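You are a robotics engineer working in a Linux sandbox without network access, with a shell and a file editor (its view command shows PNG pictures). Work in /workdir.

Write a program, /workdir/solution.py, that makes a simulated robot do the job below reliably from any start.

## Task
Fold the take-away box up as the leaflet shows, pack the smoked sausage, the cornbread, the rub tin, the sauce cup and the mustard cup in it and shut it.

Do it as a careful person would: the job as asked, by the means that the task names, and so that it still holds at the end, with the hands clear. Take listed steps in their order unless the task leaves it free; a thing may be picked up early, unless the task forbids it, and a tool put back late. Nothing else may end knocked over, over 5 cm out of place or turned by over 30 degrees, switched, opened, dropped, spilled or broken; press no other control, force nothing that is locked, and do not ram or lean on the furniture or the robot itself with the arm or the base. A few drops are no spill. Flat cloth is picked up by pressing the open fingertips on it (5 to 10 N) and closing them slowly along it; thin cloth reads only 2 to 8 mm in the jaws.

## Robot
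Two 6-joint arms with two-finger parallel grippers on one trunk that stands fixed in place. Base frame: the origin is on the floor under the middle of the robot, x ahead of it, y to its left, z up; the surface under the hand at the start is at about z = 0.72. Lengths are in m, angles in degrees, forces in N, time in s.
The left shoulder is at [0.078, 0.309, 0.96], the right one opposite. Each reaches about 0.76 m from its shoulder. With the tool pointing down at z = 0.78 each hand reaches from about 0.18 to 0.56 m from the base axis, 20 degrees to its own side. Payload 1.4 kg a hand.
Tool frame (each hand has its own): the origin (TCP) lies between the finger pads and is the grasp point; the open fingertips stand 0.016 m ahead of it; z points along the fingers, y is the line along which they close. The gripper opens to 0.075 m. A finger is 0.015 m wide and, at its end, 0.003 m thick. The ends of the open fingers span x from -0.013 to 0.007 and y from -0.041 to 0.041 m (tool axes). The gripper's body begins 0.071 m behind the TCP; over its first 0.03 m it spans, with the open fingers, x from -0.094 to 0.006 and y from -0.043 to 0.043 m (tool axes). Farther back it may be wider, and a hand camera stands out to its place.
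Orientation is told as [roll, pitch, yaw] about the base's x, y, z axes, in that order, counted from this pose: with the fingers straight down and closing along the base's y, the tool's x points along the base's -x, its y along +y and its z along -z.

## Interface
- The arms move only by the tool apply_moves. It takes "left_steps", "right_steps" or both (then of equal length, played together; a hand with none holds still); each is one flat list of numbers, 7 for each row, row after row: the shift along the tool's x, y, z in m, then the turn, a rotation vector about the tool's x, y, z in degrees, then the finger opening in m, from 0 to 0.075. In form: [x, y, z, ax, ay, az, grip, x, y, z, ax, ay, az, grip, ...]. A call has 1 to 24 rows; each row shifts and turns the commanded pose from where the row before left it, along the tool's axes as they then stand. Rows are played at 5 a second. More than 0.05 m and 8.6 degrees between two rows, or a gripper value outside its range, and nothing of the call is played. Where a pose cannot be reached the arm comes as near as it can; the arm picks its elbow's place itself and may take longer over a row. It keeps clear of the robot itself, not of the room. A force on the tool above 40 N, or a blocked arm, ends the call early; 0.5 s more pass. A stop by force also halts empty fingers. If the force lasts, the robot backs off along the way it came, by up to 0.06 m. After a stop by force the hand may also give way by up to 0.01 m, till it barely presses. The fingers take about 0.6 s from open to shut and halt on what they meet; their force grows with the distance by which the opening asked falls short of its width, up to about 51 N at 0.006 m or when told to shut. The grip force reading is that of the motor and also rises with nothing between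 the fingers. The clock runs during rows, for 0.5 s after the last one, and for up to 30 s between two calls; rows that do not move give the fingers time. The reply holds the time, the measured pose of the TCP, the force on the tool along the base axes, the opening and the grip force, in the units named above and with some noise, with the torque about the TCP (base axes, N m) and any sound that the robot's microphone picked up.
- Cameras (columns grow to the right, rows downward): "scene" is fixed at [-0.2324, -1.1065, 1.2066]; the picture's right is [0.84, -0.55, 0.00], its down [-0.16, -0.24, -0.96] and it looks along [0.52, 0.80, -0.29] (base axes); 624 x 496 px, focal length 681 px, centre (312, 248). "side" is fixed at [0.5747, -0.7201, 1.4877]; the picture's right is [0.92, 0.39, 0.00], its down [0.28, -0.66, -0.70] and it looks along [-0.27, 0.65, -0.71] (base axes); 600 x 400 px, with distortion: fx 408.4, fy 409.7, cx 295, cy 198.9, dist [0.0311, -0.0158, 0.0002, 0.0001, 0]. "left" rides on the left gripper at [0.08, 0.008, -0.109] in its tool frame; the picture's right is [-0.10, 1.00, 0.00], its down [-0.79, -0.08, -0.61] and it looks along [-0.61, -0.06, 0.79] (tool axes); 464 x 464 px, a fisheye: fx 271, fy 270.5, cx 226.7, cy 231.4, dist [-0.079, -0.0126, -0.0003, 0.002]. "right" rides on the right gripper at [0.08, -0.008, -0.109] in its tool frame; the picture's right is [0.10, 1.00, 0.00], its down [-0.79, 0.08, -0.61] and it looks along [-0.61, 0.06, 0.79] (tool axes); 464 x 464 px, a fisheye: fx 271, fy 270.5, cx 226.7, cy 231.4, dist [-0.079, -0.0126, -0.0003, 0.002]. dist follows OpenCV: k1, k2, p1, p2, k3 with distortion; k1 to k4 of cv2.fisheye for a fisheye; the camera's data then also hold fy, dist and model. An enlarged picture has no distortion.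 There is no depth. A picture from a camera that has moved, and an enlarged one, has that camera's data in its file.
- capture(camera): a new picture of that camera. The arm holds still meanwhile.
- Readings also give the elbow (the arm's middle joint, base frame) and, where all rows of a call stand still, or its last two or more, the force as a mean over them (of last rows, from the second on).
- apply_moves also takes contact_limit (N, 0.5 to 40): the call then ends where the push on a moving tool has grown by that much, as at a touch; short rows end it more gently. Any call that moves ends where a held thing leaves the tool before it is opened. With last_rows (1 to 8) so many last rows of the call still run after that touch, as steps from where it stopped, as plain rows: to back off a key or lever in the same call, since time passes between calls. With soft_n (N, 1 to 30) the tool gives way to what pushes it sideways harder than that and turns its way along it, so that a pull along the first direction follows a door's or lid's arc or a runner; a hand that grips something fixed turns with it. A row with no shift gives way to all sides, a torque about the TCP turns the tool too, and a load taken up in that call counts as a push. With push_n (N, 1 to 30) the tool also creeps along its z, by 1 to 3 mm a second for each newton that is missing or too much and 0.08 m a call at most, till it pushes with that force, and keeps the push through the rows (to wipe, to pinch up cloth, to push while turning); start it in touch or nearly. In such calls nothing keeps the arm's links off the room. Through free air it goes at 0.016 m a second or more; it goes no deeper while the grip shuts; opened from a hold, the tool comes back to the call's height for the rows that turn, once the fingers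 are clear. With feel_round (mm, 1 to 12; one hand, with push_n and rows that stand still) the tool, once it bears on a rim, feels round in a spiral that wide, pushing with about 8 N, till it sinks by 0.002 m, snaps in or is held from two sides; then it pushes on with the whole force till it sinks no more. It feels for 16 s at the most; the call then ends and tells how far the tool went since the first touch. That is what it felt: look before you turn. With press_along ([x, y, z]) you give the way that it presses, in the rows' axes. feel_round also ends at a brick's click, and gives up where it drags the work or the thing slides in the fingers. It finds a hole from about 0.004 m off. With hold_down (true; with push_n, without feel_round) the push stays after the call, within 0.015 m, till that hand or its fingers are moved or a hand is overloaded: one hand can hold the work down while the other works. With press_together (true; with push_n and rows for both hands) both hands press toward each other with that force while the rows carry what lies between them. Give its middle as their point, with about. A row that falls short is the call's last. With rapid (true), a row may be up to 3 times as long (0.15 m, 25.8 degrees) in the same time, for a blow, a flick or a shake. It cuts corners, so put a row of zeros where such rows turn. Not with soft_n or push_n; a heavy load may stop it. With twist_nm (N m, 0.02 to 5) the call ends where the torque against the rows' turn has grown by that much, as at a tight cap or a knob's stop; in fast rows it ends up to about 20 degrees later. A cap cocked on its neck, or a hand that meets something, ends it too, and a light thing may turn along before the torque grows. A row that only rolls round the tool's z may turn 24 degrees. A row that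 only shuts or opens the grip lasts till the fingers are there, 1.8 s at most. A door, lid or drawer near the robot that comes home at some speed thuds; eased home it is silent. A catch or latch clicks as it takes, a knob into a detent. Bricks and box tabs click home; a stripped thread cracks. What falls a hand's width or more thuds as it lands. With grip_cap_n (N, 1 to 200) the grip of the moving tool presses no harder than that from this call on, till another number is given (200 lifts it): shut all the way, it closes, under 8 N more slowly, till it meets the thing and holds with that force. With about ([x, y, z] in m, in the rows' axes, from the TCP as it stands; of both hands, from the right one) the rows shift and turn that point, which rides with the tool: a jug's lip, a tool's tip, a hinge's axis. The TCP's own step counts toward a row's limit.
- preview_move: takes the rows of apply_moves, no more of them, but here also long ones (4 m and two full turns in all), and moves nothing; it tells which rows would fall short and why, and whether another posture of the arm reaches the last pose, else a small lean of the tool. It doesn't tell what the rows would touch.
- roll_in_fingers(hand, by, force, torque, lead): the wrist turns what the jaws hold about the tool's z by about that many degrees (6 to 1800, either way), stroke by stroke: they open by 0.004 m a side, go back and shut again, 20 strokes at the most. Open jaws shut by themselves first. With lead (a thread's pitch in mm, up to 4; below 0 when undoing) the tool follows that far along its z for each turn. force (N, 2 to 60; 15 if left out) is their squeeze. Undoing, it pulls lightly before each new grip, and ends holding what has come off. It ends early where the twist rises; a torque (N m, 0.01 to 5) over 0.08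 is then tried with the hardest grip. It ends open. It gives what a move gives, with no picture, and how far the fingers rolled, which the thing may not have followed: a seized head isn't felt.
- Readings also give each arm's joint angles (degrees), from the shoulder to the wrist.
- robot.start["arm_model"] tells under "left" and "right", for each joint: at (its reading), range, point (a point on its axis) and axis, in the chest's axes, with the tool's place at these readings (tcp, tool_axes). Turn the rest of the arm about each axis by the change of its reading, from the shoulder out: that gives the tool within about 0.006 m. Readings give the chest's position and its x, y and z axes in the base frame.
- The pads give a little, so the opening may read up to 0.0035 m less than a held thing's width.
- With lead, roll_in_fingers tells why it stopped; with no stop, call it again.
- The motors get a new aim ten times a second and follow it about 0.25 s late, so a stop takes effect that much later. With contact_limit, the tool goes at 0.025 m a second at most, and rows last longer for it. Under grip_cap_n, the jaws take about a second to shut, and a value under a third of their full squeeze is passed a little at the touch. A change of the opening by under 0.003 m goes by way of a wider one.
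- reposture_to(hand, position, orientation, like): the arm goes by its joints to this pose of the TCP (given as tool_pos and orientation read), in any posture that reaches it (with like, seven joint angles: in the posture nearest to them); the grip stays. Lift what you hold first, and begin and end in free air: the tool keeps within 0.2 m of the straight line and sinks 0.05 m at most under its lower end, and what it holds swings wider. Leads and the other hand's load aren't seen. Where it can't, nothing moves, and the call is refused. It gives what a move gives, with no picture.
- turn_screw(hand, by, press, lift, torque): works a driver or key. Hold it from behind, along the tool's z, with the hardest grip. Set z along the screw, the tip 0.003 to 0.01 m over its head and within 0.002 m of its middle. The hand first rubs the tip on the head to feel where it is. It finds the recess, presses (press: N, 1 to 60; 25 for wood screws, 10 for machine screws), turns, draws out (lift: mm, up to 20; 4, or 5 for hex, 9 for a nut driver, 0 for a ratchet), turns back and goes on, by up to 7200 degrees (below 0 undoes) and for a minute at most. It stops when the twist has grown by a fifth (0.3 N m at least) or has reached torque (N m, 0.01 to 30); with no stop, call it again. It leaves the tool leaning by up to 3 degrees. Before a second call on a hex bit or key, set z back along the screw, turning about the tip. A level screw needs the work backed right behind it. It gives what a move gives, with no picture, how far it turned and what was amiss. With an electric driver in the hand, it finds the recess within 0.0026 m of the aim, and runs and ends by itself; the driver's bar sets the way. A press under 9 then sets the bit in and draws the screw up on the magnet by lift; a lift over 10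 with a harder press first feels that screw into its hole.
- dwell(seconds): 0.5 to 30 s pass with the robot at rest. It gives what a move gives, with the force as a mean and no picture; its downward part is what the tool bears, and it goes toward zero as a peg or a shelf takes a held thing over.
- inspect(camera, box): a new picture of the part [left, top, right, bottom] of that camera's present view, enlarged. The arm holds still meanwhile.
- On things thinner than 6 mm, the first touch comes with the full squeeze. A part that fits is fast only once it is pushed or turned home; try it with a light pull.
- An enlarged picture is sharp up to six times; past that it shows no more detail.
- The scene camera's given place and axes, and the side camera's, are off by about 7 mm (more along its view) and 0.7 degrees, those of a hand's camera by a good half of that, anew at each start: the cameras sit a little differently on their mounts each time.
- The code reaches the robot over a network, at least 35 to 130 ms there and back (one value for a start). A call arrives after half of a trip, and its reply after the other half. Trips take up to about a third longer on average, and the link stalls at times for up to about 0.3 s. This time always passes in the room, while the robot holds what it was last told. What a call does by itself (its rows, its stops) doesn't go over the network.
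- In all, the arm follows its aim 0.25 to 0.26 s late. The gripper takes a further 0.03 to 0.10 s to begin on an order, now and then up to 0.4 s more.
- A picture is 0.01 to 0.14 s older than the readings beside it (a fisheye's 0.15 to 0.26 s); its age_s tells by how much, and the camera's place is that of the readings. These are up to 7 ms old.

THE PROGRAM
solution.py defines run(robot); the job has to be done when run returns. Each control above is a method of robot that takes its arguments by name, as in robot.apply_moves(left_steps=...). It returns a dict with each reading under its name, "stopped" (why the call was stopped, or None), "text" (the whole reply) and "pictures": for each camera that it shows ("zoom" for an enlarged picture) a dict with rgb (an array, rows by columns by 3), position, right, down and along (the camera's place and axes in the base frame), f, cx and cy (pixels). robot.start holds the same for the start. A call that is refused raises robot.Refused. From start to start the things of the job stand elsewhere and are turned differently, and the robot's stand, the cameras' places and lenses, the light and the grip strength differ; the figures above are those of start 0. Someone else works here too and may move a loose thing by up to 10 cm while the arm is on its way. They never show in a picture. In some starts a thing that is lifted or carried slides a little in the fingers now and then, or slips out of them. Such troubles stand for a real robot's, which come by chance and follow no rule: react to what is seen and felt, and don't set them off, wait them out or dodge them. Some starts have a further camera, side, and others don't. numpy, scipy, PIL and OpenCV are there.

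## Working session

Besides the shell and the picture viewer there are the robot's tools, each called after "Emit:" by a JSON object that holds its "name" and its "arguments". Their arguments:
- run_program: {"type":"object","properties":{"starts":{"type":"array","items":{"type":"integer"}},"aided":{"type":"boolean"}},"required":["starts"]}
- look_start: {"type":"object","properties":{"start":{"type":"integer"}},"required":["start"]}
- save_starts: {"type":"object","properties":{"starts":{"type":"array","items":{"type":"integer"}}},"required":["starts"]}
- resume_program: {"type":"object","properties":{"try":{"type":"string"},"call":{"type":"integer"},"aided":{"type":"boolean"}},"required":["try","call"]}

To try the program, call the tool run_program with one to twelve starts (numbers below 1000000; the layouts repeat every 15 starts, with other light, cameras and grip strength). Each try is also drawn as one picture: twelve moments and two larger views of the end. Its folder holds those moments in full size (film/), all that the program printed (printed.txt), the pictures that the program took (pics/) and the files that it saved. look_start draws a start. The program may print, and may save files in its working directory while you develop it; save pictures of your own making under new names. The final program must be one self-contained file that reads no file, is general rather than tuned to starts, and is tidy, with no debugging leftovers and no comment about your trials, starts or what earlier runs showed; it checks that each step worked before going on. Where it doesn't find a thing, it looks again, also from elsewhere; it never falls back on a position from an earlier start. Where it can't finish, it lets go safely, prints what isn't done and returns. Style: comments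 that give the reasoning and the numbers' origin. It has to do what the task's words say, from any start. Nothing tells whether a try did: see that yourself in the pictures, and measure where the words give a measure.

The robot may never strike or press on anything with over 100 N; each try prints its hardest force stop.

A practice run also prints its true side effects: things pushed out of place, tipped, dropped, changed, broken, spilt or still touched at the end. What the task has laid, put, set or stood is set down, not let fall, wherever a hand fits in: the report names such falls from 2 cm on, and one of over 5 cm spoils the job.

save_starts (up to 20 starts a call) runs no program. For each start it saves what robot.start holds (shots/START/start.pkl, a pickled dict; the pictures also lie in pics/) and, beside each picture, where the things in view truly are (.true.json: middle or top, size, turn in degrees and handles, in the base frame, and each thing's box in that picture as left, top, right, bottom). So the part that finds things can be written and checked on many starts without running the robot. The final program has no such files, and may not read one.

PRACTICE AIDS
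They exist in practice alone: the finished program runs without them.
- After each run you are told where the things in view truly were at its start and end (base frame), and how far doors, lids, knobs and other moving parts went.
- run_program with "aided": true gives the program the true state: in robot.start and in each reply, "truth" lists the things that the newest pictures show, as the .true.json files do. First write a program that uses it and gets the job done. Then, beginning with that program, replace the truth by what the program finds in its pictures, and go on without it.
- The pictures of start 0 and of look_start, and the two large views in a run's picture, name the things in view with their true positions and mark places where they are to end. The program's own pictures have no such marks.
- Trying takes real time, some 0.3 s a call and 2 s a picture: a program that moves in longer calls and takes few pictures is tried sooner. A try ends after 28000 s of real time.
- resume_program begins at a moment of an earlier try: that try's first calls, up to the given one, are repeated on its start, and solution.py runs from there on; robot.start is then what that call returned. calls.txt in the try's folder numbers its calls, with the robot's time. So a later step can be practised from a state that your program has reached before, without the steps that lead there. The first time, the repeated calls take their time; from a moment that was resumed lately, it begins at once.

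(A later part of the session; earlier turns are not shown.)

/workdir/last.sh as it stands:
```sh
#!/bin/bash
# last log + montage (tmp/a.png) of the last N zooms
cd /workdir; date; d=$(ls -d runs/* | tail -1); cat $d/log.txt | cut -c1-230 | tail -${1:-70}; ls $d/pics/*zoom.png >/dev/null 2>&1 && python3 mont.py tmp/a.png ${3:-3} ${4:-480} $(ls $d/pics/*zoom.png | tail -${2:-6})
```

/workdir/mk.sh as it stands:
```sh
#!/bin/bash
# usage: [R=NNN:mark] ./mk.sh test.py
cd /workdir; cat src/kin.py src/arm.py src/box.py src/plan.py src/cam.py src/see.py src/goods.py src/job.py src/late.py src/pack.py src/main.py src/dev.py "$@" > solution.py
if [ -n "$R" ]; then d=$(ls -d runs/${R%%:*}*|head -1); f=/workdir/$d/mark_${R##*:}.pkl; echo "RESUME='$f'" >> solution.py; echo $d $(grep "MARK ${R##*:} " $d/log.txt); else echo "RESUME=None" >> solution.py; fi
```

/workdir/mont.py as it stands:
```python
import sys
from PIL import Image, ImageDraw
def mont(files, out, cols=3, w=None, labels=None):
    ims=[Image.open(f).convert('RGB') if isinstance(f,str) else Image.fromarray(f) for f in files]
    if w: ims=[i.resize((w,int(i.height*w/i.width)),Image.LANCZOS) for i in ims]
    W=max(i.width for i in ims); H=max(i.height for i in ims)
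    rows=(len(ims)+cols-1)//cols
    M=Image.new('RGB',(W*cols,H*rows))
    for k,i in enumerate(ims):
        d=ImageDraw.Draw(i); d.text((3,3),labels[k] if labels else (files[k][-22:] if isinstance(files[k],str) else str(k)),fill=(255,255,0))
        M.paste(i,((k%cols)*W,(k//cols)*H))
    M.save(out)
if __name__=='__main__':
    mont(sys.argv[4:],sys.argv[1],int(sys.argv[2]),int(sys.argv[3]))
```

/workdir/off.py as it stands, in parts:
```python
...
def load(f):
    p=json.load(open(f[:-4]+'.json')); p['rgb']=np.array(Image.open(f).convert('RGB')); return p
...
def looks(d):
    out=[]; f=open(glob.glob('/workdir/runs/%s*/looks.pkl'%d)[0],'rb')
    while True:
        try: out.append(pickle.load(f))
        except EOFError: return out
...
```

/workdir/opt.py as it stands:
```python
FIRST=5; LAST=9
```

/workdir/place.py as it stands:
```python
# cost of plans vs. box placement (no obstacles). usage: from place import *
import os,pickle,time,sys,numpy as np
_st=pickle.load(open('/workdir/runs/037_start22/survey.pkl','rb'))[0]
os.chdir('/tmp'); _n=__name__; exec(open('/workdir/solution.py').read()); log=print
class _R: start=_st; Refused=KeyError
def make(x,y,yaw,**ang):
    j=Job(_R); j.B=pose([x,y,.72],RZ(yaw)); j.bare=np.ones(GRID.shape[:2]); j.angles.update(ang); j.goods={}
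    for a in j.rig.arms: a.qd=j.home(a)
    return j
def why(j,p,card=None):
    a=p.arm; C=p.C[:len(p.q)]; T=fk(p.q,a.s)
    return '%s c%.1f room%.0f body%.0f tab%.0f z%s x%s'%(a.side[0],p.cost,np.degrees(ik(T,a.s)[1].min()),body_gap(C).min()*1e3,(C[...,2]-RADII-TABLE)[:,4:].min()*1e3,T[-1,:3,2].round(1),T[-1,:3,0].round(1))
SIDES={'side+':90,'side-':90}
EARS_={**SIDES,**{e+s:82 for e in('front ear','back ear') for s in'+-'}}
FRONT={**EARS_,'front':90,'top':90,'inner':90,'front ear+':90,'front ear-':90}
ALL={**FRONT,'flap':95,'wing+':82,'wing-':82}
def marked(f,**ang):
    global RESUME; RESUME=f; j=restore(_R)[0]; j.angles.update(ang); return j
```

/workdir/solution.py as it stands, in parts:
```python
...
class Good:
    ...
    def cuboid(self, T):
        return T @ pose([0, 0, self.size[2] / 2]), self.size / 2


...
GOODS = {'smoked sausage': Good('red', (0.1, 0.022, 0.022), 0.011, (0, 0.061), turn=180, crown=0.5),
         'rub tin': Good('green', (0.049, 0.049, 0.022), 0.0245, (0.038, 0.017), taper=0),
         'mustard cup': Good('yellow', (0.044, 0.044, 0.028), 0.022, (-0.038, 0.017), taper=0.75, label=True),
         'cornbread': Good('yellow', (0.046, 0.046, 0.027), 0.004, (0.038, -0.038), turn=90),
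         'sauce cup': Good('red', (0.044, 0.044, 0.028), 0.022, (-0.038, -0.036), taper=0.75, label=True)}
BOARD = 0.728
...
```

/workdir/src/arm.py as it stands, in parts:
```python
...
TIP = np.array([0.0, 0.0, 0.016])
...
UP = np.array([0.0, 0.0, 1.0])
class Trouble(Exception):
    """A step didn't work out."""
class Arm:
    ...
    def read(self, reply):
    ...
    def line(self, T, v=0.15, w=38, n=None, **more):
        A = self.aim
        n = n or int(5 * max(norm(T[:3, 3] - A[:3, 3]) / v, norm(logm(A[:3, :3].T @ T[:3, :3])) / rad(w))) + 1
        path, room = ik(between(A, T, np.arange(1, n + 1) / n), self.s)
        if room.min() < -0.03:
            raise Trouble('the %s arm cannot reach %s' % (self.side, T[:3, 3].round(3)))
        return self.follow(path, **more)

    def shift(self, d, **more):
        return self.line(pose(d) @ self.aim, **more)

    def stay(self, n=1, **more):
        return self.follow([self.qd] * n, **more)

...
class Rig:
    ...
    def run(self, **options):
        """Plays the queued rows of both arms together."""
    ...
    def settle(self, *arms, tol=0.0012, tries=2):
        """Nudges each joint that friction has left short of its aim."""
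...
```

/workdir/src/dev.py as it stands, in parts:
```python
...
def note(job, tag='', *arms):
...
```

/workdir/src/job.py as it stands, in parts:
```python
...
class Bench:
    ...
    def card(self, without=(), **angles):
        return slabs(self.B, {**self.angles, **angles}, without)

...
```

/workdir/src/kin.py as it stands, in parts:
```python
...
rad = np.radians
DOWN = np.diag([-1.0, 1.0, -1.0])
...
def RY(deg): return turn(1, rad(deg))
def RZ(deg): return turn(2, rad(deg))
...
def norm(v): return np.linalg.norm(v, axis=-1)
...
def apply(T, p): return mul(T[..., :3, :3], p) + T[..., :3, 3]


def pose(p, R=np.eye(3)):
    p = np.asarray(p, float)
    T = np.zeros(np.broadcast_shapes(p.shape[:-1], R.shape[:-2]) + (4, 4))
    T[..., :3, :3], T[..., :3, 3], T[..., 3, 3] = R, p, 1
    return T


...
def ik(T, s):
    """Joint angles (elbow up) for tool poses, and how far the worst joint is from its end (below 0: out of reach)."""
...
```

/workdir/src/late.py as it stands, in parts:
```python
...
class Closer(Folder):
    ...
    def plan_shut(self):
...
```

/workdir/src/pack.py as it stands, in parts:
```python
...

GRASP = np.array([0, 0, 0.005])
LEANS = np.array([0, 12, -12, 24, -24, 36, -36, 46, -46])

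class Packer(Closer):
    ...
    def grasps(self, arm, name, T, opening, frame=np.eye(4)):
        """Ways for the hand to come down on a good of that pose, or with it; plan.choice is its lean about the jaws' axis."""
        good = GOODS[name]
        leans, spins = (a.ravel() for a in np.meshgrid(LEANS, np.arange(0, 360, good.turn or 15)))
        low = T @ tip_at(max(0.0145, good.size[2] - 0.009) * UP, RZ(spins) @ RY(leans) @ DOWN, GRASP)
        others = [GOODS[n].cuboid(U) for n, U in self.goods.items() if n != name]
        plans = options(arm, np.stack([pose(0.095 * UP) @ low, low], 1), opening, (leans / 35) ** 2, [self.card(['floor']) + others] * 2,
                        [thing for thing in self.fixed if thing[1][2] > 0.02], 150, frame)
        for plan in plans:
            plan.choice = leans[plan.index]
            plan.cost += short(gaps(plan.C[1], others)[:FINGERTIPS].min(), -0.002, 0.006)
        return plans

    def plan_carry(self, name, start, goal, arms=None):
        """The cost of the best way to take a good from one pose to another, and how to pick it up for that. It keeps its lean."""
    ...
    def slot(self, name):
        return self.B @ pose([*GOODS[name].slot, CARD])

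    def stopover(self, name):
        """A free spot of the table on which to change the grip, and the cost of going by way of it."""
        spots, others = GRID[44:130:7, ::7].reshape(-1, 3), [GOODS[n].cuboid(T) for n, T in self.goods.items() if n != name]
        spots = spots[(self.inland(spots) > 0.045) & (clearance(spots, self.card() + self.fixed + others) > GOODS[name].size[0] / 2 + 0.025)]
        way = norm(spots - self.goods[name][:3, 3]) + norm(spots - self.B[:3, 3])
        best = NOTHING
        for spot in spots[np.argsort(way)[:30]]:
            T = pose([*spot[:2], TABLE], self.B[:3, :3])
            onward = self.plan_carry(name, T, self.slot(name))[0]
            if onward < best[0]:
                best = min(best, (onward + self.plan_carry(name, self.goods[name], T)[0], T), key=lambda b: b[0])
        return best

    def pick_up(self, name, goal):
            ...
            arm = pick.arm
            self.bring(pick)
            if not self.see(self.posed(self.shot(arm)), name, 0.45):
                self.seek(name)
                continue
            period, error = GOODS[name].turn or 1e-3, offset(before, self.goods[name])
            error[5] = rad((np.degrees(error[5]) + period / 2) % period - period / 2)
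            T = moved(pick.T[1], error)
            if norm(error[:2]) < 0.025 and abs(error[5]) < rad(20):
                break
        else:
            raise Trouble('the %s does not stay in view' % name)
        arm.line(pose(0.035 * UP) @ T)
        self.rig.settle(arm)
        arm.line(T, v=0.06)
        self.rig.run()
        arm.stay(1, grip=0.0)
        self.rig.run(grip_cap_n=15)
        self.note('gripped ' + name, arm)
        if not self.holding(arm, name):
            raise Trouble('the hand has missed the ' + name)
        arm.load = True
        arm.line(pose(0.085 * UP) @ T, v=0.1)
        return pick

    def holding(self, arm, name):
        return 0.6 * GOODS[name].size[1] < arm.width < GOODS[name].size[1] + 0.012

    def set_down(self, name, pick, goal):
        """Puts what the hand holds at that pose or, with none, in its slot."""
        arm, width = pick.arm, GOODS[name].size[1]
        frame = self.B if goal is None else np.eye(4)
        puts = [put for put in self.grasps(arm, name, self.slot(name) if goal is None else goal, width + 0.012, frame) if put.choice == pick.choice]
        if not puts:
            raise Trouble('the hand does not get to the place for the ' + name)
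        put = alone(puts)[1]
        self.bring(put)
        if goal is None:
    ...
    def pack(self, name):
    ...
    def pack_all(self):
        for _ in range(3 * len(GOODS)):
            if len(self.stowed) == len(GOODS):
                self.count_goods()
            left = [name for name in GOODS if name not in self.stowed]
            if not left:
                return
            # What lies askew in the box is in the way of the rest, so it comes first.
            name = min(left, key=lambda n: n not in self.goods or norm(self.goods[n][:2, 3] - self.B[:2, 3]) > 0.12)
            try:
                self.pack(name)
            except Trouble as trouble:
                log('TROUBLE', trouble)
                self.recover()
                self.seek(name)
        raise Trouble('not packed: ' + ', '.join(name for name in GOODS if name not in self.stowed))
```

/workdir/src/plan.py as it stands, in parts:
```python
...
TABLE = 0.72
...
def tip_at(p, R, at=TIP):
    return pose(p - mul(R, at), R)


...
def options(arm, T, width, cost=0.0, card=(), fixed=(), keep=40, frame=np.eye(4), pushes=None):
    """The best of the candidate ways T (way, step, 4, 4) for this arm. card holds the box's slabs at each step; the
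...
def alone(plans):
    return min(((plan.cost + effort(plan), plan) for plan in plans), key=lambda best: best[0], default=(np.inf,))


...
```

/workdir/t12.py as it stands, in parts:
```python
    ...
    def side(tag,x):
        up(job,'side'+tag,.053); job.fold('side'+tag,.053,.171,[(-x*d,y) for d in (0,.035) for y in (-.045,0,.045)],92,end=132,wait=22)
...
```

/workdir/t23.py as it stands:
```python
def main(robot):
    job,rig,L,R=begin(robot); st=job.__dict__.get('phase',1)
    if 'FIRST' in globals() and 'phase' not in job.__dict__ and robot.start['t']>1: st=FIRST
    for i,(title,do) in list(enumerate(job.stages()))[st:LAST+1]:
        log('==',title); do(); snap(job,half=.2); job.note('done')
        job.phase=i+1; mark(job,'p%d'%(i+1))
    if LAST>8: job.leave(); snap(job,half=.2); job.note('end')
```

```bash
cd /workdir; python - <<'E'
s=open('src/pack.py').read()
s=s.replace("LEANS = np.array([0, 12, -12, 24, -24, 36, -36, 46, -46])","LEANS = np.array([0, 12, -12, 24, -24, 36, -36, -46, -50, -53, -56])")
s=s.replace('''        low = T @ tip_at(max(0.0145, good.size[2] - 0.009) * UP, RZ(spins) @ RY(leans) @ DOWN, GRASP)
        others = [GOODS[n].cuboid(U) for n, U in self.goods.items() if n != name]
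        plans = options(arm, np.stack([pose(0.095 * UP) @ low, low], 1), opening, (leans / 35) ** 2, [self.card(['floor']) + others] * 2,
                        [thing for thing in self.fixed if thing[1][2] > 0.02], 150, frame)
''','''        # A hand that reaches far leans far, its camera underneath; it grips higher up to keep that off the table.
        heights = max(0.0145, good.size[2] - 0.009) + np.interp(leans, [-55, -46], [0.006, 0])
        low = T @ tip_at(np.outer(heights, UP), RZ(spins) @ RY(leans) @ DOWN, GRASP)
        others = [GOODS[n].cuboid(U) for n, U in self.goods.items() if n != name]
        boards = [(pose(-0.018 * UP) @ U, half * [1, 1, 0]) for U, half in self.fixed if half[2] < 0.02]
        plans = options(arm, np.stack([pose(0.095 * UP) @ low, low], 1), opening, (leans / 35) ** 2, [self.card(['floor']) + others + boards] * 2,
                        [thing for thing in self.fixed if thing[1][2] > 0.02], 150, frame)
''')
s=s.replace("np.arange(0, 360, good.turn or 15)","np.arange(0, 360, good.turn or 10)")
s=s.replace('''        for spot in spots[np.argsort(way)[:30]]:
            T = pose([*spot[:2], TABLE], self.B[:3, :3])
            onward = self.plan_carry(name, T, self.slot(name))[0]
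            if onward < best[0]:
                best = min(best, (onward + self.plan_carry(name, self.goods[name], T)[0], T), key=lambda b: b[0])
''','''        for spot in spots[np.argsort(way)[:40]]:
            onward = self.plan_carry(name, pose([*spot[:2], TABLE], self.B[:3, :3]), self.slot(name))[0]
            # With the camera in the way it is let go a board's thickness over the table.
            for height, toll in ((TABLE, 0), (BOARD + 0.001, 1)) if onward < best[0] else ():
                T = pose([*spot[:2], height], self.B[:3, :3])
                best = min(best, (onward + toll + self.plan_carry(name, self.goods[name], T)[0], T), key=lambda b: b[0])
''')
s=s.replace('''            # What lies askew in the box is in the way of the rest, so it comes first.
            name = min(left, key=lambda n: n not in self.goods or norm(self.goods[n][:2, 3] - self.B[:2, 3]) > 0.12)
''','''            # What lies askew in the box is in the way of the rest, and near things are in the way of those far off.
            where = {name: self.goods.get(name, pose([1, 0, 0]))[:2, 3] for name in left}
            name = min(left, key=lambda n: (norm(where[n] - self.B[:2, 3]) > 0.12, max(where[n][0], 0.62)))
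''')
open('src/pack.py','w').write(s)
E
R=065_start20:s6 ./mk.sh t23.py opt.py; cat > tmp/p21.py <<'E'
import sys; sys.path.insert(0,'/workdir')
exec(open('/workdir/place.py').read().split("if __name__")[0])
for s,(x,y,yaw) in((2,(.43,0,197)),(13,(.36,.25,215)),(11,(.47,.1,197)),(3,(.43,0,-17))):
    job=marked('/workdir/runs/076_start%d/mark_s0.pkl'%s,**{**ALL,'back':31,'flap':70,'wing+':98,'wing-':98}); job.goods={}
    tr=pickle.load(open('/workdir/runs/076_start%d/goods.pkl'%s,'rb'))['truth']
    for n in GOODS: job.goods[n]=pose([*tr[n]['centre'][:2],BOARD],RZ(tr[n]['yaw']*bool(GOODS[n].turn)))
    job.B=pose([x,y,.72],RZ(yaw)); o=[]; t=time.time()
    for n in sorted(GOODS,key=lambda n:max(job.goods[n][0,3],.62)):
        c,*p=job.plan_carry(n,job.goods[n],job.slot(n)); o.append('%s %.1f %s'%(n[:3],c,p[0].arm.side[0]+str(p[0].choice) if p else ''))
        if c>6:
            c,*T=job.stopover(n); o[-1]+=' via %.1f %s %s'%(c,T and T[0][:3,3].round(3),T and job.plan_carry(n,job.goods[n],T[0])[1].choice)
        job.goods[n]=job.slot(n)
    print(s,o,'%.1fs'%(time.time()-t),'shut %.1f'%job.plan_shut()[0])
E
python tmp/p21.py
```

```text
runs/065_start20 MARK s6 609
2 ['smo 1.3 l-24', 'cor 1.3 l-24', 'sau 1.0 r0', 'mus 2.5 r-36', 'rub 16.1 r-53 via 5.8 [ 0.43 -0.35  0.72] -50'] 6.2s shut 0.8
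13 ['smo 0.6 l-12', 'cor 0.3 l0', 'sau 17.7 r-56 via 20.8 [ 0.57  -0.07   0.729] -56', 'mus 5.9 l-53', 'rub 28.0 l-56 via 8.6 [0.465 0.42  0.729] -56'] 14.1s shut 1.6
11 ['smo 0.6 l-12', 'rub 1.5 r-24', 'mus 2.5 r-36', 'cor 3.3 l-36', 'sau 5.5 r-46'] 0.3s shut 1.0
3 ['smo 5.5 l-24', 'rub 1.1 r-24', 'mus 0.4 r-12', 'cor 0.6 l0', 'sau 0.2 r0'] 0.3s shut 0.8
```

Emit:
{"name": "resume_program", "arguments": {"try": "runs/065_start20", "call": 609, "aided": true}}

```text
start 20: the program ran to its end; ended at 1484 s after 212 calls; force stops 1, the hardest at 40 N; side effects: none; picture: runs/077_start20/film.png
truly, at the start (base frame, m): take-away box middle [0.45, -0.016, 0.721], turned -175.0 degrees; smoked sausage middle [0.361, 0.318, 0.739], turned 168.0 degrees; take-away box inside top [0.45, -0.018, 0.723], turned -175.0 degrees; cornbread middle [0.479, 0.293, 0.741], turned 78.0 degrees; rub tin middle [0.501, -0.447, 0.739], turned -97.0 degrees; sauce cup middle [0.332, -0.426, 0.742], turned -97.0 degrees; mustard cup middle [0.416, -0.437, 0.742], turned -97.0 degrees; take-away box right lid wing middle [0.352, -0.255, 0.721], turned to 0.0 degrees (shut 90.0, open 0.0); take-away box right back ear middle [0.332, -0.142, 0.721], turned to 0.0 degrees (shut 90.0, open 0.0); take-away box right front ear middle [0.313, 0.087, 0.721], turned to -0.0 degrees (shut 90.0, open 0.0); take-away box lid middle [0.469, -0.242, 0.721], turned to 0.0 degrees (shut 90.0, open 0.0); take-away box back wall middle [0.46, -0.132, 0.721], turned to -0.0 degrees (shut 90.0, open 0.0); take-away box right side middle [0.322, -0.027, 0.721], turned to 0.0 degrees (shut 90.0, open 0.0); take-away box lid flap middle [0.478, -0.347, 0.721], turned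 to 0.0 degrees (shut 90.0, open 0.0); take-away box front wall middle [0.44, 0.099, 0.721], turned to -0.0 degrees (shut 90.0, open 0.0); take-away box wall top middle [0.438, 0.129, 0.721], turned to -0.0 degrees (shut 90.0, open 0.0)
truly, at the end (base frame, m): take-away box middle [0.498, -0.138, 0.721], turned 157.0 degrees; smoked sausage middle [0.663, 0.192, 0.731], turned -78.0 degrees; take-away box inside top [0.497, -0.14, 0.723], turned 157.0 degrees; cornbread middle [0.68, 0.26, 0.733], turned 112.0 degrees; rub tin middle [0.501, -0.447, 0.739], turned -97.0 degrees; sauce cup middle [0.332, -0.426, 0.742], turned -97.0 degrees; mustard cup middle [0.416, -0.437, 0.742], turned -97.0 degrees; take-away box right lid wing middle [0.331, -0.285, 0.81], turned to 96.5 degrees (shut 90.0, open 0.0); take-away box wall top middle [0.532, -0.059, 0.775], turned to 80.4 degrees (shut 90.0, open 0.0); take-away box lid flap middle [0.39, -0.389, 0.853], turned to 79.8 degrees (shut 90.0, open 0.0); serving board middle [0.429, 0.303, 0.725], turned 75.0 degrees; take-away box front wall middle [0.533, -0.056, 0.748], turned to 89.6 degrees (shut 90.0, open 0.0); take-away box right front ear middle [0.466, -0.031, 0.747], turned to 89.6 degrees (shut 90.0, open 0.0); take-away box inner wall middle [0.53, -0.063, 0.75], turned to 98.7 degrees (shut 90.0, open 0.0); take-away box lid middle [0.416, -0.329, 0.791], turned to -1.1 degrees (shut 90.0, open 0.0); take-away box right back ear middle [0.398, -0.188, 0.747], turned to 90.9 degrees (shut 90.0, open 0.0)
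truly, parts that move: take-away box right lid wing turns from 90 (shut) to 0 (open) degrees: 0 at the start, 0 to 167 on the way, 96.5 at the end; take-away box right back ear turns from 90 (shut) to 0 (open) degrees: 0 at the start, -73.7 to 157.5 on the way, 90.9 at the end; take-away box right front ear turns from 90 (shut) to 0 (open) degrees: -0 at the start, -73.8 to 144.3 on the way, 89.6 at the end; take-away box lid turns from 90 (shut) to 0 (open) degrees: 0 at the start, -1.1 to 12.7 on the way, -1.1 at the end; take-away box back wall turns from 90 (shut) to 0 (open) degrees: -0 at the start, -0.8 to 31.4 on the way, 30.9 at the end; take-away box right side turns from 90 (shut) to 0 (open) degrees: 0 at the start, 0 to 159.8 on the way, 91.3 at the end; take-away box lid flap turns from 90 (shut) to 0 (open) degrees: 0 at the start, 0 to 137.5 on the way, 79.8 at the end; take-away box front wall turns from 90 (shut) to 0 (open) degrees: -0 at the start, -1 to 90.4 on the way, 89.6 at the end
```

```bash
cd /workdir; ./last.sh 90 8 4 360 | cut -c1-170
```

```text
== creasing the flap
PLAN flap 16.0 ['l']
PLACE 0.5 [0.571 0.096] 126.0
  look 612 l s24 n71 0.87 [-7.  5.  1.] [-0.   0.1 -2.6]
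618 t1184 slid l 100,-53,37 e -1,-1,0 F -3,-3,0 w2 g51 |  | dB -1,-45 -5 z3 t0
621 t1187 measure floor 0 (1 views) |  
PLAN flap 0.3 ['l']
626 t1197 pinned d37 w68 l 33,335,2/33,269,4 e 3,-5,0 F -2,-1,21 w67 g0 | flap=59 
627 t1200 rolled to 101 w49 l 33,301,29/33,268,4 e 3,-8,-3 F 1,2,17 w41 g0 | flap=119 | dB 0,2 0
628 t1201 closed to 128 w29 l 32,293,21/32,269,4 e 2,-4,-1 F 2,-0,17 w30 g0 | flap=137 
629 t1206 held l 32,292,21/32,269,4 e 2,-4,-1 F -0,-1,17 w29 g0 |  
632 t1210 measure flap 80 (1 views) | flap=80 
633 t1210 done |  
MARK p6 633
== creasing the wings
634 t1210 done |  
MARK p7 634
== raising the back wall
PLAN raise 55.7 ['l', 'r']
PLACE 2.4 [0.497 0.015] -162.0
641 t1236 slid l 62,135,36 e 1,-0,-1 F -3,-2,0 w2 g51 |  | dB -16,68 43
644 t1239 measure floor 0 (1 views) |  
654 t1256 slid r 111,84,34 e 3,4,-2 F -1,-2,-1 w2 g51 |  | dB 26,35 29
657 t1259 measure floor 0 (1 views) |  
PLAN raise 1.2 ['r', 'l']
665 t1273 hold l -99,-21,29 e 3,-1,-5 F -1,1,6 w2 g51 | side-=90 | dB 3,-2 -1 z2 t1
673 t1284 raised r 1,78,229 e 1,1,3 F 3,2,1 w2 g51 l -98,-20,29 e 3,-2,-5 F -0,0,8 w2 g51 | flap=79 lid=12 | dB 2,-2 0
  look 679 r s14 n30 0.77 [-3.  3. -1.] [ 0.1 -0.1  0.4]
679 t1298 measure back 32 (1 views) | flap=80 lid=-1 
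680 t1298 done |  
MARK p8 680
== packing the goods
PLAN shut 1.0 ['r', 'l']
PACK smoked sausage 3.6 inf
695 t1326 gripped smoked sausage l 60,-327,12/49,-348,13 e -0,-0,-1 F 0,0,3 w24 g16 |  
  look 699 l s-42 n19 0.17 [-8. -1.  2.] [0.1 0.2 0.3]
TROUBLE the box is not where it was
  look 706 r s-44 n10 0.11 [ 6. -9. -2.] [ 0.1 -0.4  0.9]
  look 710 l s-49 n18 0.16 [8. 2. 1.] [ 0.1 -0.1  1.6]
  look 714 r s34 n74 0.80 [ 57. -77.   1.] [ 0.1  0.2 40.3]
714 t1369 measure floor 0 (3 views) |  | dB 48,141 -40
TROUBLE the hand does not get to the place for the smoked sausage
720 t1380 measure floor 0 (1 views) | back=31 
TROUBLE the hand does not get to the place for the smoked sausage
726 t1388 measure floor 0 (1 views) |  
731 t1395 down l 293,-354,12/297,-377,12 e 4,2,-1 F 2,1,5 w23 g48 |  
734 t1399 packed smoked sausage False [ -16. -375.    2.] |  
PACK smoked sausage 22.5 4.3
TROUBLE the left arm cannot reach [0.66  0.191 0.775]
PACK smoked sausage inf inf
TROUBLE no way is found to carry the smoked sausage
PACK smoked sausage inf inf
TROUBLE no way is found to carry the smoked sausage
PACK smoked sausage inf inf
TROUBLE no way is found to carry the smoked sausage
PACK smoked sausage inf inf
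TROUBLE no way is found to carry the smoked sausage
PACK smoked sausage inf inf
TROUBLE no way is found to carry the smoked sausage
PACK smoked sausage inf inf
TROUBLE no way is found to carry the smoked sausage
PACK smoked sausage inf inf
TROUBLE no way is found to carry the smoked sausage
PACK smoked sausage inf inf
TROUBLE no way is found to carry the smoked sausage
PACK smoked sausage inf inf
TROUBLE no way is found to carry the smoked sausage
PACK smoked sausage inf inf
TROUBLE no way is found to carry the smoked sausage
PACK smoked sausage inf inf
TROUBLE no way is found to carry the smoked sausage
PACK smoked sausage inf inf
TROUBLE no way is found to carry the smoked sausage
PACK smoked sausage inf inf
TROUBLE no way is found to carry the smoked sausage
Traceback (most recent call last):
  File "solution.py", line 2391, in run
    try: main(robot)
         ~~~~^^^^^^^
  File "solution.py", line 2397, in main
    log('==',title); do(); snap(job,half=.2); job.note('done')
                     ~~^^
  File "solution.py", line 2294, in pack_up
    self.pack_all()
    ~~~~~~~~~~~~~^^
  File "solution.py", line 2087, in pack_all
    raise Trouble('not packed: ' + ', '.join(name for name in GOODS if name not in self.stowed))
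<run_path>.Trouble: not packed: smoked sausage, rub tin, mustard cup, cornbread, sauce cup

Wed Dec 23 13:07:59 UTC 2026
```

```bash
cd /workdir; sed -n '/^69[0-9]\|^70[0-3]\|^73[0-6]/p' runs/077_start20/calls.txt | cut -c1-110; cat > tmp/v9.py <<'E'
import sys; sys.path.insert(0,'/workdir')
exec(open('/workdir/off.py').read())
L=[l for l in looks('077_start20') if 680<l['n']<740]; print([(l['n'],l['side']) for l in L])
ims=[cv2.resize(np.uint8(l['pic']['rgb']),(350,350)) for l in L][:8]; ims+=[ims[0]*0]*(8-len(ims))
cv2.imwrite('/workdir/tmp/a.png',np.vstack([np.hstack(ims[:4]),np.hstack(ims[4:8])])[...,::-1])
E
python tmp/v9.py
```

```text
690 1318.1 s capture
691 1319.7 s apply_moves
692 1320.6 s apply_moves
693 1321.6 s apply_moves
694 1322.7 s apply_moves
695 1325.5 s apply_moves
696 1327.0 s apply_moves
697 1329.8 s apply_moves
698 1331.2 s dwell
699 1331.2 s capture
700 1334.6 s apply_moves
701 1335.6 s reposture_to
702 1336.4 s reposture_to
703 1340.0 s apply_moves
730 1393.9 s apply_moves
731 1395.3 s apply_moves
732 1397.2 s apply_moves
733 1398.6 s dwell
734 1398.6 s capture
735 1402.0 s apply_moves
736 1403.3 s dwell
[(684, 'left'), (687, 'left'), (690, 'left'), (699, 'left'), (706, 'right'), (710, 'left'), (714, 'right'), (720, 'right'), (726, 'right'), (734, 'left'), (737, 'left')]
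```

View /workdir/tmp/a.png

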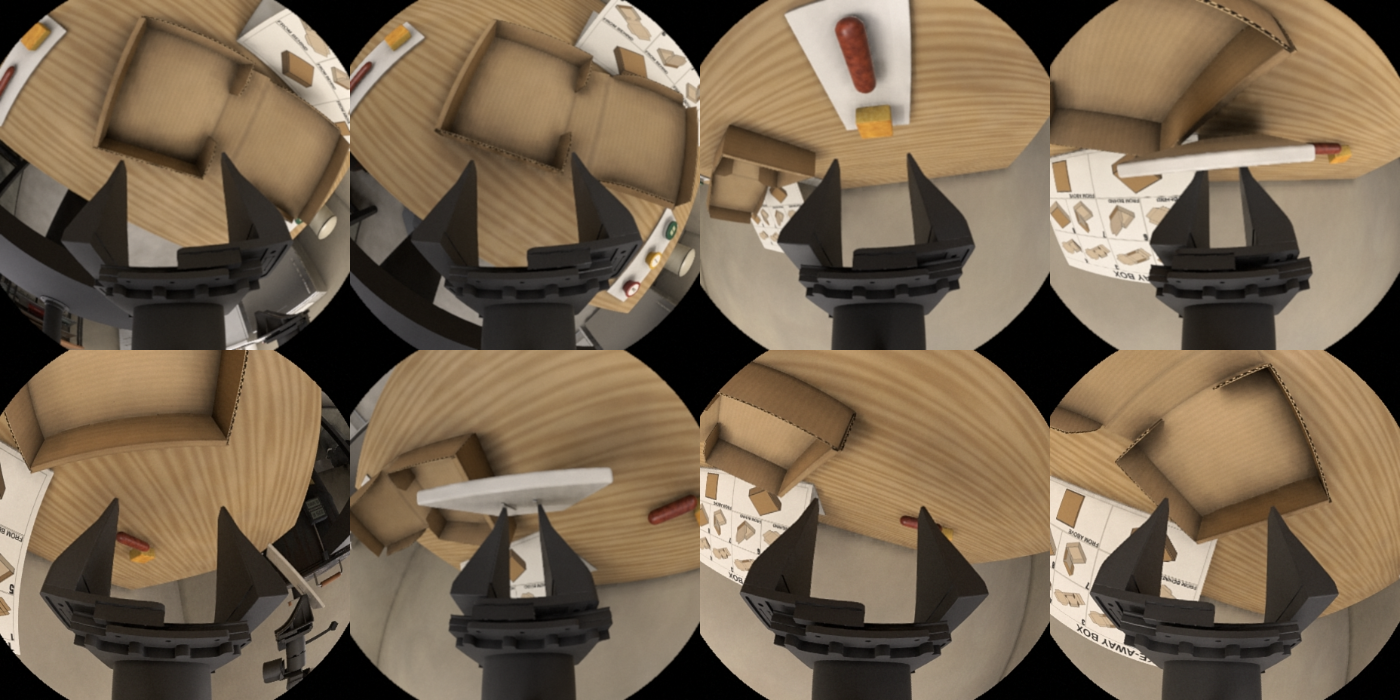

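```bash
cd /workdir; cat > tmp/v9.py <<'E'
import sys; sys.path.insert(0,'/workdir')
exec(open('/workdir/off.py').read())
L={l['n']:l for l in looks('077_start20')}
z=lambda a,b:cv2.resize(np.uint8(a)[b[1]:b[3],b[0]:b[2]],(700,int(700*(b[3]-b[1])/(b[2]-b[0]))),interpolation=cv2.INTER_CUBIC)
a=z(L[710]['pic']['rgb'],(170,150,290,220)); b=z(L[734]['pic']['rgb'],(100,20,340,160))
c=np.array(Image.open('/workdir/runs/074_start20/pics/839_zoom.png').convert('RGB')); H,W=c.shape[:2]; c=z(c,(int(W*.15),int(H*.36),int(W*.6),int(H*.36+W*.45*70/120)))
d=z(L[690]['pic']['rgb'],(110,10,330,138))
h=min(x.shape[0] for x in(a,b,c,d)); cv2.imwrite('/workdir/tmp/a.png',np.vstack([np.hstack([a[:h],b[:h]]),np.hstack([c[:h],d[:h]])])[...,::-1])
print(L[734]['truth']['serving board'],L[690]['truth']['smoked sausage'],L[690]['truth']['cornbread'])
E
python tmp/v9.py; grep -h "picked smoked" runs/06*/log.txt
```

```text
{'name': 'serving board', 'centre': [0.429, 0.303, 0.725], 'size': [0.1, 0.23, 0.01], 'yaw': 75.0, 'tilt': 0, 'foot_top_z': [0.72, 0.73]} {'name': 'smoked sausage', 'centre': [0.361, 0.318, 0.739], 'size': [0.1, 0.022, 0.022], 'yaw': 168.0, 'tilt': 0, 'foot_top_z': [0.728, 0.75]} {'name': 'cornbread', 'centre': [0.479, 0.293, 0.741], 'size': [0.046, 0.046, 0.027], 'yaw': 78.0, 'tilt': 0, 'foot_top_z': [0.728, 0.755]}
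662 t1250 picked smoked sausage l -135,-241,102/-150,-257,102 e 0,-2,1 F 0,-1,-2 w22 g14 | flap=57 
```

View /workdir/tmp/a.png

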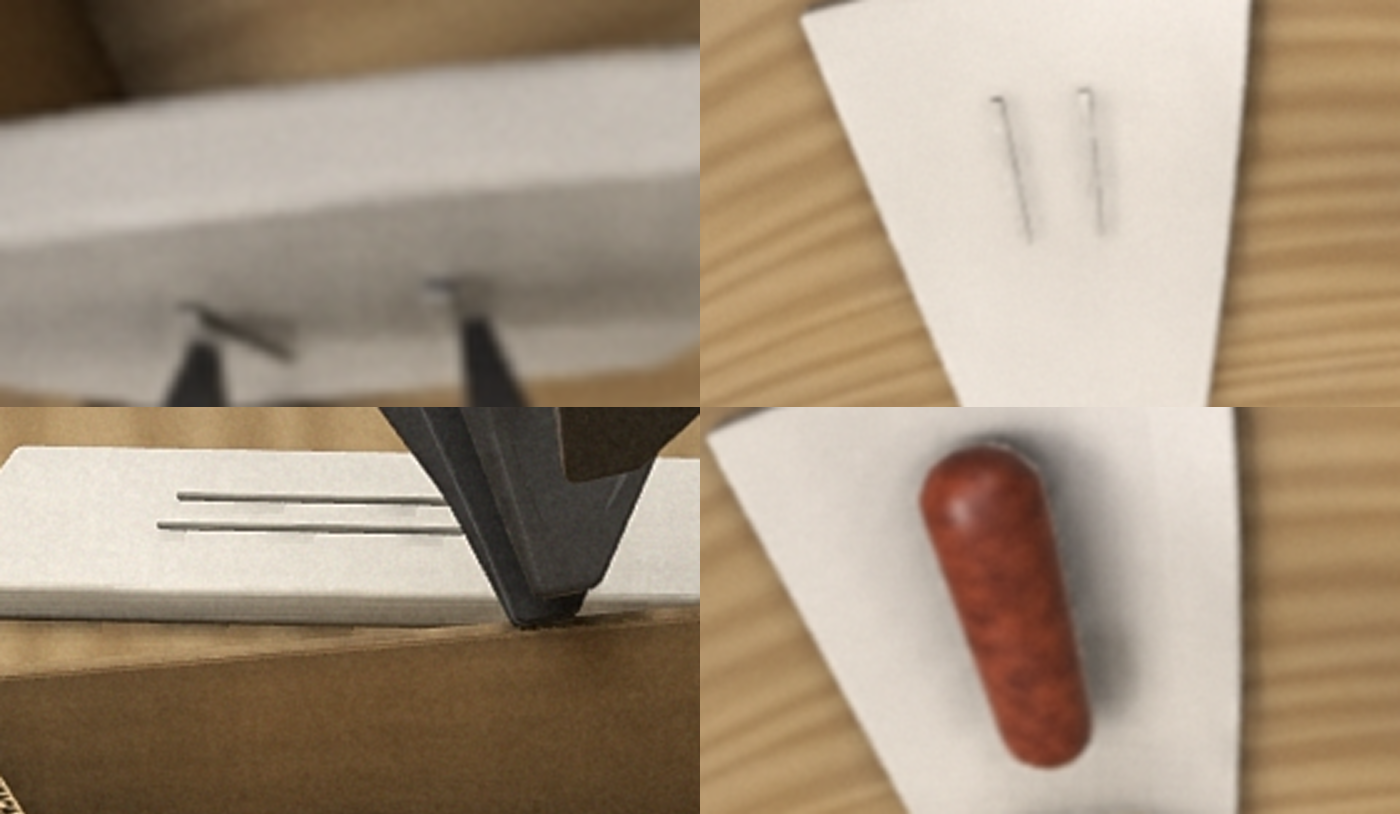

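```bash
cd /workdir; python - <<'E'
s=open('src/pack.py').read()
s=s.replace('''        # A hand that reaches far leans far, its camera underneath; it grips higher up to keep that off the table.
        heights = max(0.0145, good.size[2] - 0.009) + np.interp(leans, [-55, -46], [0.006, 0])
''','''        # The fingertips' lowest corner stays over the 2 mm rails between which the sausage lies. A hand that reaches far
        # leans far, its camera underneath; it grips higher up to keep that off the table.
        heights = np.maximum(CLEAR + 0.0065 * np.abs(np.sin(rad(leans))) + 0.011 * np.cos(rad(leans)), good.size[2] - 0.009)
        heights += np.interp(leans, [-55, -46], [0.004, 0])
''')
s=s.replace("GRASP = np.array([0, 0, 0.005])","GRASP, CLEAR = np.array([0, 0, 0.005]), 0.0055")
s=s.replace('''        arm.line(T, v=0.06)
        self.rig.run()
        arm.stay(1, grip=0.0)
        self.rig.run(grip_cap_n=15)
        self.note('gripped ' + name, arm)
        if not self.holding(arm, name):
            raise Trouble('the hand has missed the ' + name)
''','''        arm.line(T, v=0.06)
        if name == 'smoked sausage':
            # Its grip has only 4 mm to spare either way, so the fingertips feel for the board first.
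            arm.shift(-CLEAR * UP, v=0.03).stay(3, push=-4 * UP, at=TIP).stay(1)
            self.rig.run()
            self.note('touch', arm)
            T = pose(np.clip(apply(arm.T, TIP)[2] - apply(T, TIP)[2] + CLEAR, -0.004, 0.006) * UP) @ T
            arm.stay(2, push=0 * UP).line(T)
            self.rig.settle(arm)
        for _ in range(3):
            self.rig.run()
            arm.stay(1, grip=0.0)
            self.rig.run(grip_cap_n=15)
            self.note('gripped ' + name, arm)
            # The rails are 0.024 m across, and would bring the whole board along.
            if name != 'smoked sausage' or not 0.0231 < arm.width < 0.027:
                break
            T = pose(0.002 * UP) @ T
            arm.stay(2, grip=pick.grip).line(T)
            self.rig.settle(arm)
        if not self.holding(arm, name) or arm.squeeze < 3:
            raise Trouble('the hand has missed the ' + name)
''')
s=s.replace("            if norm(error[:2]) < 0.025 and abs(error[5]) < rad(20):","            if norm(error[:2]) < 0.025 and abs(error[5]) < rad(20) and ik(pose(np.outer([0, 0.085], UP)) @ T, arm.s)[1].min() > -0.02:")
open('src/pack.py','w').write(s)
E
R=077_start20:p8 ./mk.sh t23.py opt.py; cat > tmp/p23.py <<'E'
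import sys,json,glob; sys.path.insert(0,'/workdir')
exec(open('/workdir/place.py').read().split("if __name__")[0])
for s in range(15):
    seen={}
    for f in glob.glob('/workdir/shots/%d/pics/*.true.json'%s):
        d=json.load(open(f)); d=d if isinstance(d,list) else d.get('things',d)
        for t in d: seen[t['name']]=t
    job=make(.43,0,197,**{**ALL,'back':31}); job.fixed=[]; o=[]
    for n in('smoked sausage','cornbread'):
        if n not in seen or 'yaw' not in seen[n]: o.append('?'); continue
        T=pose([*seen[n]['centre'][:2],BOARD],RZ(seen[n]['yaw'])); g=job.grasps(job.rig.left,n,T,.05); p=alone(g)
        o.append('%s %s %.1f %s carry %.1f'%(seen[n]['centre'][:2],seen[n]['yaw'],p[0],p[1].choice if p[1:] else '',job.plan_carry(n,T,job.slot(n))[0]))
    print(s,o)
E
python tmp/p23.py
```

```text
runs/077_start20 MARK p8 680
0 ['[0.554, 0.41] 106.0 0.3 0 carry 1.5', '[0.587, 0.294] 16.0 0.3 12 carry 1.3']
1 ['[0.478, 0.383] -154.0 0.1 0 carry 1.1', '[0.586, 0.436] 116.0 0.6 -24 carry 1.3']
2 ['[0.509, 0.403] 150.0 0.1 0 carry 1.3', '[0.613, 0.342] 60.0 0.6 -24 carry 1.3']
3 ['[0.395, 0.356] -142.0 0.1 0 carry 1.2', '[0.489, 0.43] 128.0 0.1 0 carry 0.3']
4 ['[0.375, 0.336] -139.0 0.1 0 carry 1.2', '[0.466, 0.414] 131.0 0.1 0 carry 0.3']
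5 ['[0.361, 0.318] 168.0 0.0 0 carry 1.2', '[0.479, 0.293] 78.0 0.1 0 carry 0.2']
6 ['[0.326, 0.518] 67.0 0.1 0 carry 1.2', '[0.28, 0.407] -23.0 0.1 0 carry 0.3']
7 ['[0.302, 0.27] -102.0 0.2 0 carry 1.2', '[0.327, 0.388] 168.0 0.0 0 carry 0.3']
8 ['[0.518, 0.46] 69.0 0.2 -12 carry 1.1', '[0.476, 0.348] -21.0 0.1 0 carry 0.2']
9 ['[0.539, 0.421] -49.0 0.2 -12 carry 1.3', '[0.46, 0.512] -139.0 0.1 0 carry 0.3']
10 ['[0.33, 0.303] -172.0 0.0 0 carry 1.9', '[0.449, 0.319] 98.0 0.1 0 carry 0.2']
11 ['[0.487, 0.52] 171.0 0.2 -12 carry 1.2', '[0.605, 0.501] 81.0 1.2 -36 carry 3.3']
12 ['[0.462, 0.508] 92.0 0.2 0 carry 1.2', '[0.466, 0.388] 2.0 0.1 0 carry 0.3']
13 ['[0.148, 0.612] -142.0 0.1 0 carry 1.3', '[0.242, 0.687] 128.0 0.1 0 carry 0.4']
14 ['[0.513, 0.479] 28.0 0.2 -12 carry 1.2', '[0.407, 0.422] -62.0 0.1 0 carry 0.3']
```

Emit:
{"name": "resume_program", "arguments": {"try": "runs/077_start20", "call": 680, "aided": true}}

```text
start 20: the program ran to its end; ended at 1670 s after 258 calls; force stops 0; side effects: sampler board was pushed out of place; picture: runs/078_start20/film.png
truly, at the start (base frame, m): take-away box middle [0.45, -0.016, 0.721], turned -175.0 degrees; smoked sausage middle [0.361, 0.318, 0.739], turned 168.0 degrees; take-away box inside top [0.45, -0.018, 0.723], turned -175.0 degrees; cornbread middle [0.479, 0.293, 0.741], turned 78.0 degrees; rub tin middle [0.501, -0.447, 0.739], turned -97.0 degrees; sauce cup middle [0.332, -0.426, 0.742], turned -97.0 degrees; mustard cup middle [0.416, -0.437, 0.742], turned -97.0 degrees; take-away box right lid wing middle [0.352, -0.255, 0.721], turned to 0.0 degrees (shut 90.0, open 0.0); take-away box right back ear middle [0.332, -0.142, 0.721], turned to 0.0 degrees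 (shut 90.0, open 0.0); take-away box right front ear middle [0.313, 0.087, 0.721], turned to -0.0 degrees (shut 90.0, open 0.0); take-away box lid middle [0.469, -0.242, 0.721], turned to 0.0 degrees (shut 90.0, open 0.0); take-away box back wall middle [0.46, -0.132, 0.721], turned to -0.0 degrees (shut 90.0, open 0.0); take-away box right side middle [0.322, -0.027, 0.721], turned to 0.0 degrees (shut 90.0, open 0.0); take-away box lid flap middle [0.478, -0.347, 0.721], turned to 0.0 degrees (shut 90.0, open 0.0); take-away box front wall middle [0.44, 0.099, 0.721], turned to -0.0 degrees (shut 90.0, open 0.0); take-away box wall top middle [0.438, 0.129, 0.721], turned to -0.0 degrees (shut 90.0, open 0.0)
truly, at the end (base frame, m): take-away box middle [0.503, 0.011, 0.721], turned -163.0 degrees; smoked sausage middle [0.44, 0.35, 0.739], turned 158.0 degrees; take-away box inside top [0.504, 0.009, 0.723], turned -163.0 degrees; cornbread middle [0.549, 0.302, 0.741], turned 68.0 degrees; rub tin middle [0.501, -0.447, 0.739], turned -97.0 degrees; sauce cup middle [0.332, -0.426, 0.742], turned -97.0 degrees; mustard cup middle [0.416, -0.437, 0.742], turned -97.0 degrees; serving board middle [0.48, 0.331, 0.725], turned 68.0 degrees; take-away box wall top middle [0.479, 0.093, 0.775], turned to 80.7 degrees (shut 90.0, open 0.0); take-away box front wall middle [0.478, 0.096, 0.748], turned to 89.5 degrees (shut 90.0, open 0.0); take-away box inner wall middle [0.48, 0.089, 0.75], turned to 98.5 degrees (shut 90.0, open 0.0); take-away box left front ear middle [0.548, 0.114, 0.748], turned to 89.6 degrees (shut 90.0, open 0.0); take-away box right lid wing middle [0.47, -0.207, 0.811], turned to 96.5 degrees (shut 90.0, open 0.0); sauce board middle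 [0.416, -0.437, 0.724], turned -97.0 degrees; take-away box lid flap middle [0.581, -0.249, 0.856], turned to 79.9 degrees (shut 90.0, open 0.0); take-away box left side middle [0.601, 0.04, 0.748], turned to 89.1 degrees (shut 90.0, open 0.0)
truly, parts that move: take-away box right lid wing turns from 90 (shut) to 0 (open) degrees: 0 at the start, 0 to 96.6 on the way, 96.5 at the end; take-away box right back ear turns from 90 (shut) to 0 (open) degrees: 0 at the start, 0 to 91 on the way, 90.9 at the end; take-away box right front ear turns from 90 (shut) to 0 (open) degrees: -0 at the start, -0 to -0 on the way, -0 at the end; take-away box lid turns from 90 (shut) to 0 (open) degrees: 0 at the start, -0.7 to 12.7 on the way, -0.7 at the end; take-away box back wall turns from 90 (shut) to 0 (open) degrees: -0 at the start, -0.7 to 31.8 on the way, 31.4 at the end; take-away box right side turns from 90 (shut) to 0 (open) degrees: 0 at the start, 0 to 91.4 on the way, 91.3 at the end; take-away box lid flap turns from 90 (shut) to 0 (open) degrees: 0 at the start, 0 to 137.5 on the way, 79.9 at the end; take-away box front wall turns from 90 (shut) to 0 (open) degrees: -0 at the start, -0 to 89.6 on the way, 89.5 at the end
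```

```bash
cd /workdir; ./last.sh 70 8 4 360 | cut -c1-170; ls -l --time-style=full-iso solution.py
```

```text
PACK smoked sausage 3.1 inf
711 t1348 touch l 55,-326,12/26,-369,12 e 2,-1,0 F 2,-1,10 w52 g0 |  
715 t1353 gripped smoked sausage l 49,-333,17/29,-362,17 e 0,-0,-1 F 1,-0,1 w35 g0 |  
TROUBLE the hand has missed the smoked sausage
PACK smoked sausage 3.1 inf
728 t1372 touch l 50,-325,11/20,-368,12 e 2,-1,-0 F 2,-1,9 w52 g0 |  
732 t1377 gripped smoked sausage l 40,-332,17/21,-360,17 e -2,0,-0 F 1,-0,2 w34 g0 |  
TROUBLE the hand has missed the smoked sausage
PACK smoked sausage 3.1 inf
745 t1396 touch l 40,-323,12/11,-365,12 e 0,0,0 F 1,1,9 w52 g0 |  
749 t1401 gripped smoked sausage l 39,-329,16/15,-363,16 e 2,-2,-1 F 0,0,2 w42 g0 |  
TROUBLE the hand has missed the smoked sausage
PACK smoked sausage 3.1 inf
762 t1420 touch l 33,-324,12/3,-366,12 e -0,-0,-0 F 2,-0,7 w52 g0 |  
766 t1425 gripped smoked sausage l 31,-331,16/11,-358,16 e 3,0,-1 F 0,0,1 w34 g0 |  
TROUBLE the hand has missed the smoked sausage
PACK smoked sausage 3.1 inf
778 t1444 touch l 32,-320,11/1,-362,11 e 3,-1,-1 F 2,-0,8 w52 g0 |  
781 t1447 gripped smoked sausage l 24,-324,17/-1,-357,17 e -2,-0,0 F 2,-0,0 w42 g0 |  
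TROUBLE the hand has missed the smoked sausage
PACK smoked sausage 3.1 inf
793 t1465 touch l 26,-320,12/-5,-361,12 e 2,-0,-0 F 1,-1,7 w52 g0 |  
797 t1469 gripped smoked sausage l 20,-323,17/-6,-357,17 e -2,-0,-0 F 2,0,0 w43 g0 |  
TROUBLE the hand has missed the smoked sausage
PACK smoked sausage 3.1 inf
810 t1488 touch l 24,-317,12/-8,-359,12 e 4,2,-0 F 2,-0,9 w52 g0 |  
814 t1493 gripped smoked sausage l 15,-327,16/-5,-355,16 e 1,-1,-1 F 0,-0,1 w34 g0 |  
TROUBLE the hand has missed the smoked sausage
PACK smoked sausage 3.1 inf
827 t1513 touch l 16,-321,11/-15,-363,11 e 2,-2,-0 F 2,0,8 w52 g0 |  
831 t1518 gripped smoked sausage l 5,-324,18/-15,-351,18 e -3,2,1 F 2,-0,1 w34 g0 |  
TROUBLE the hand has missed the smoked sausage
PACK smoked sausage 3.0 inf
844 t1537 touch l 11,-320,11/-20,-362,12 e 3,-1,-0 F 2,-1,9 w52 g0 |  
848 t1542 gripped smoked sausage l -2,-326,19/-23,-353,20 e -5,1,3 F 1,1,1 w34 g0 |  
TROUBLE the hand has missed the smoked sausage
PACK smoked sausage 3.0 inf
860 t1560 touch l 6,-321,11/-26,-361,11 e 3,-1,-0 F 2,-0,8 w52 g0 |  
864 t1565 gripped smoked sausage l -0,-326,17/-25,-357,17 e 0,-2,0 F 2,-1,1 w40 g0 |  
TROUBLE the hand has missed the smoked sausage
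PACK smoked sausage 3.0 inf
877 t1584 touch l 1,-322,11/-29,-363,11 e 2,-1,-1 F 3,-1,9 w52 g0 |  
881 t1589 gripped smoked sausage l -10,-328,18/-30,-355,18 e -4,0,2 F 2,-1,1 w34 g0 |  
TROUBLE the hand has missed the smoked sausage
PACK smoked sausage 3.0 inf
894 t1608 touch l -4,-320,11/-35,-362,11 e 2,-1,-1 F 3,-0,8 w52 g0 |  
898 t1613 gripped smoked sausage l -11,-326,17/-32,-355,17 e -0,-0,0 F -1,-0,1 w36 g0 |  
TROUBLE the hand has missed the smoked sausage
PACK smoked sausage 3.0 inf
911 t1632 touch l -4,-321,12/-35,-363,12 e 3,-2,-0 F 2,1,8 w52 g0 |  
915 t1637 gripped smoked sausage l -17,-325,19/-38,-353,19 e -4,1,2 F -0,-1,-2 w34 g0 |  
TROUBLE the hand has missed the smoked sausage
PACK smoked sausage 3.0 inf
928 t1657 touch l -7,-324,12/-39,-365,12 e 4,-2,-0 F 2,-0,9 w52 g0 |  
932 t1662 gripped smoked sausage l -18,-330,17/-39,-356,17 e -1,-1,-0 F -0,-0,2 w34 g0 |  
TROUBLE the hand has missed the smoked sausage
Traceback (most recent call last):
  File "solution.py", line 2408, in run
    try: main(robot)
         ~~~~^^^^^^^
  File "solution.py", line 2414, in main
    log('==',title); do(); snap(job,half=.2); job.note('done')
                     ~~^^
  File "solution.py", line 2311, in pack_up
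    self.pack_all()
    ~~~~~~~~~~~~~^^
  File "solution.py", line 2104, in pack_all
    raise Trouble('not packed: ' + ', '.join(name for name in GOODS if name not in self.stowed))
<run_path>.Trouble: not packed: smoked sausage, rub tin, mustard cup, cornbread, sauce cup

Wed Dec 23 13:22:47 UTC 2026
-rw-r--r-- 1 agent agent 130515 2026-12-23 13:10:11.384059976 +0000 solution.py
```

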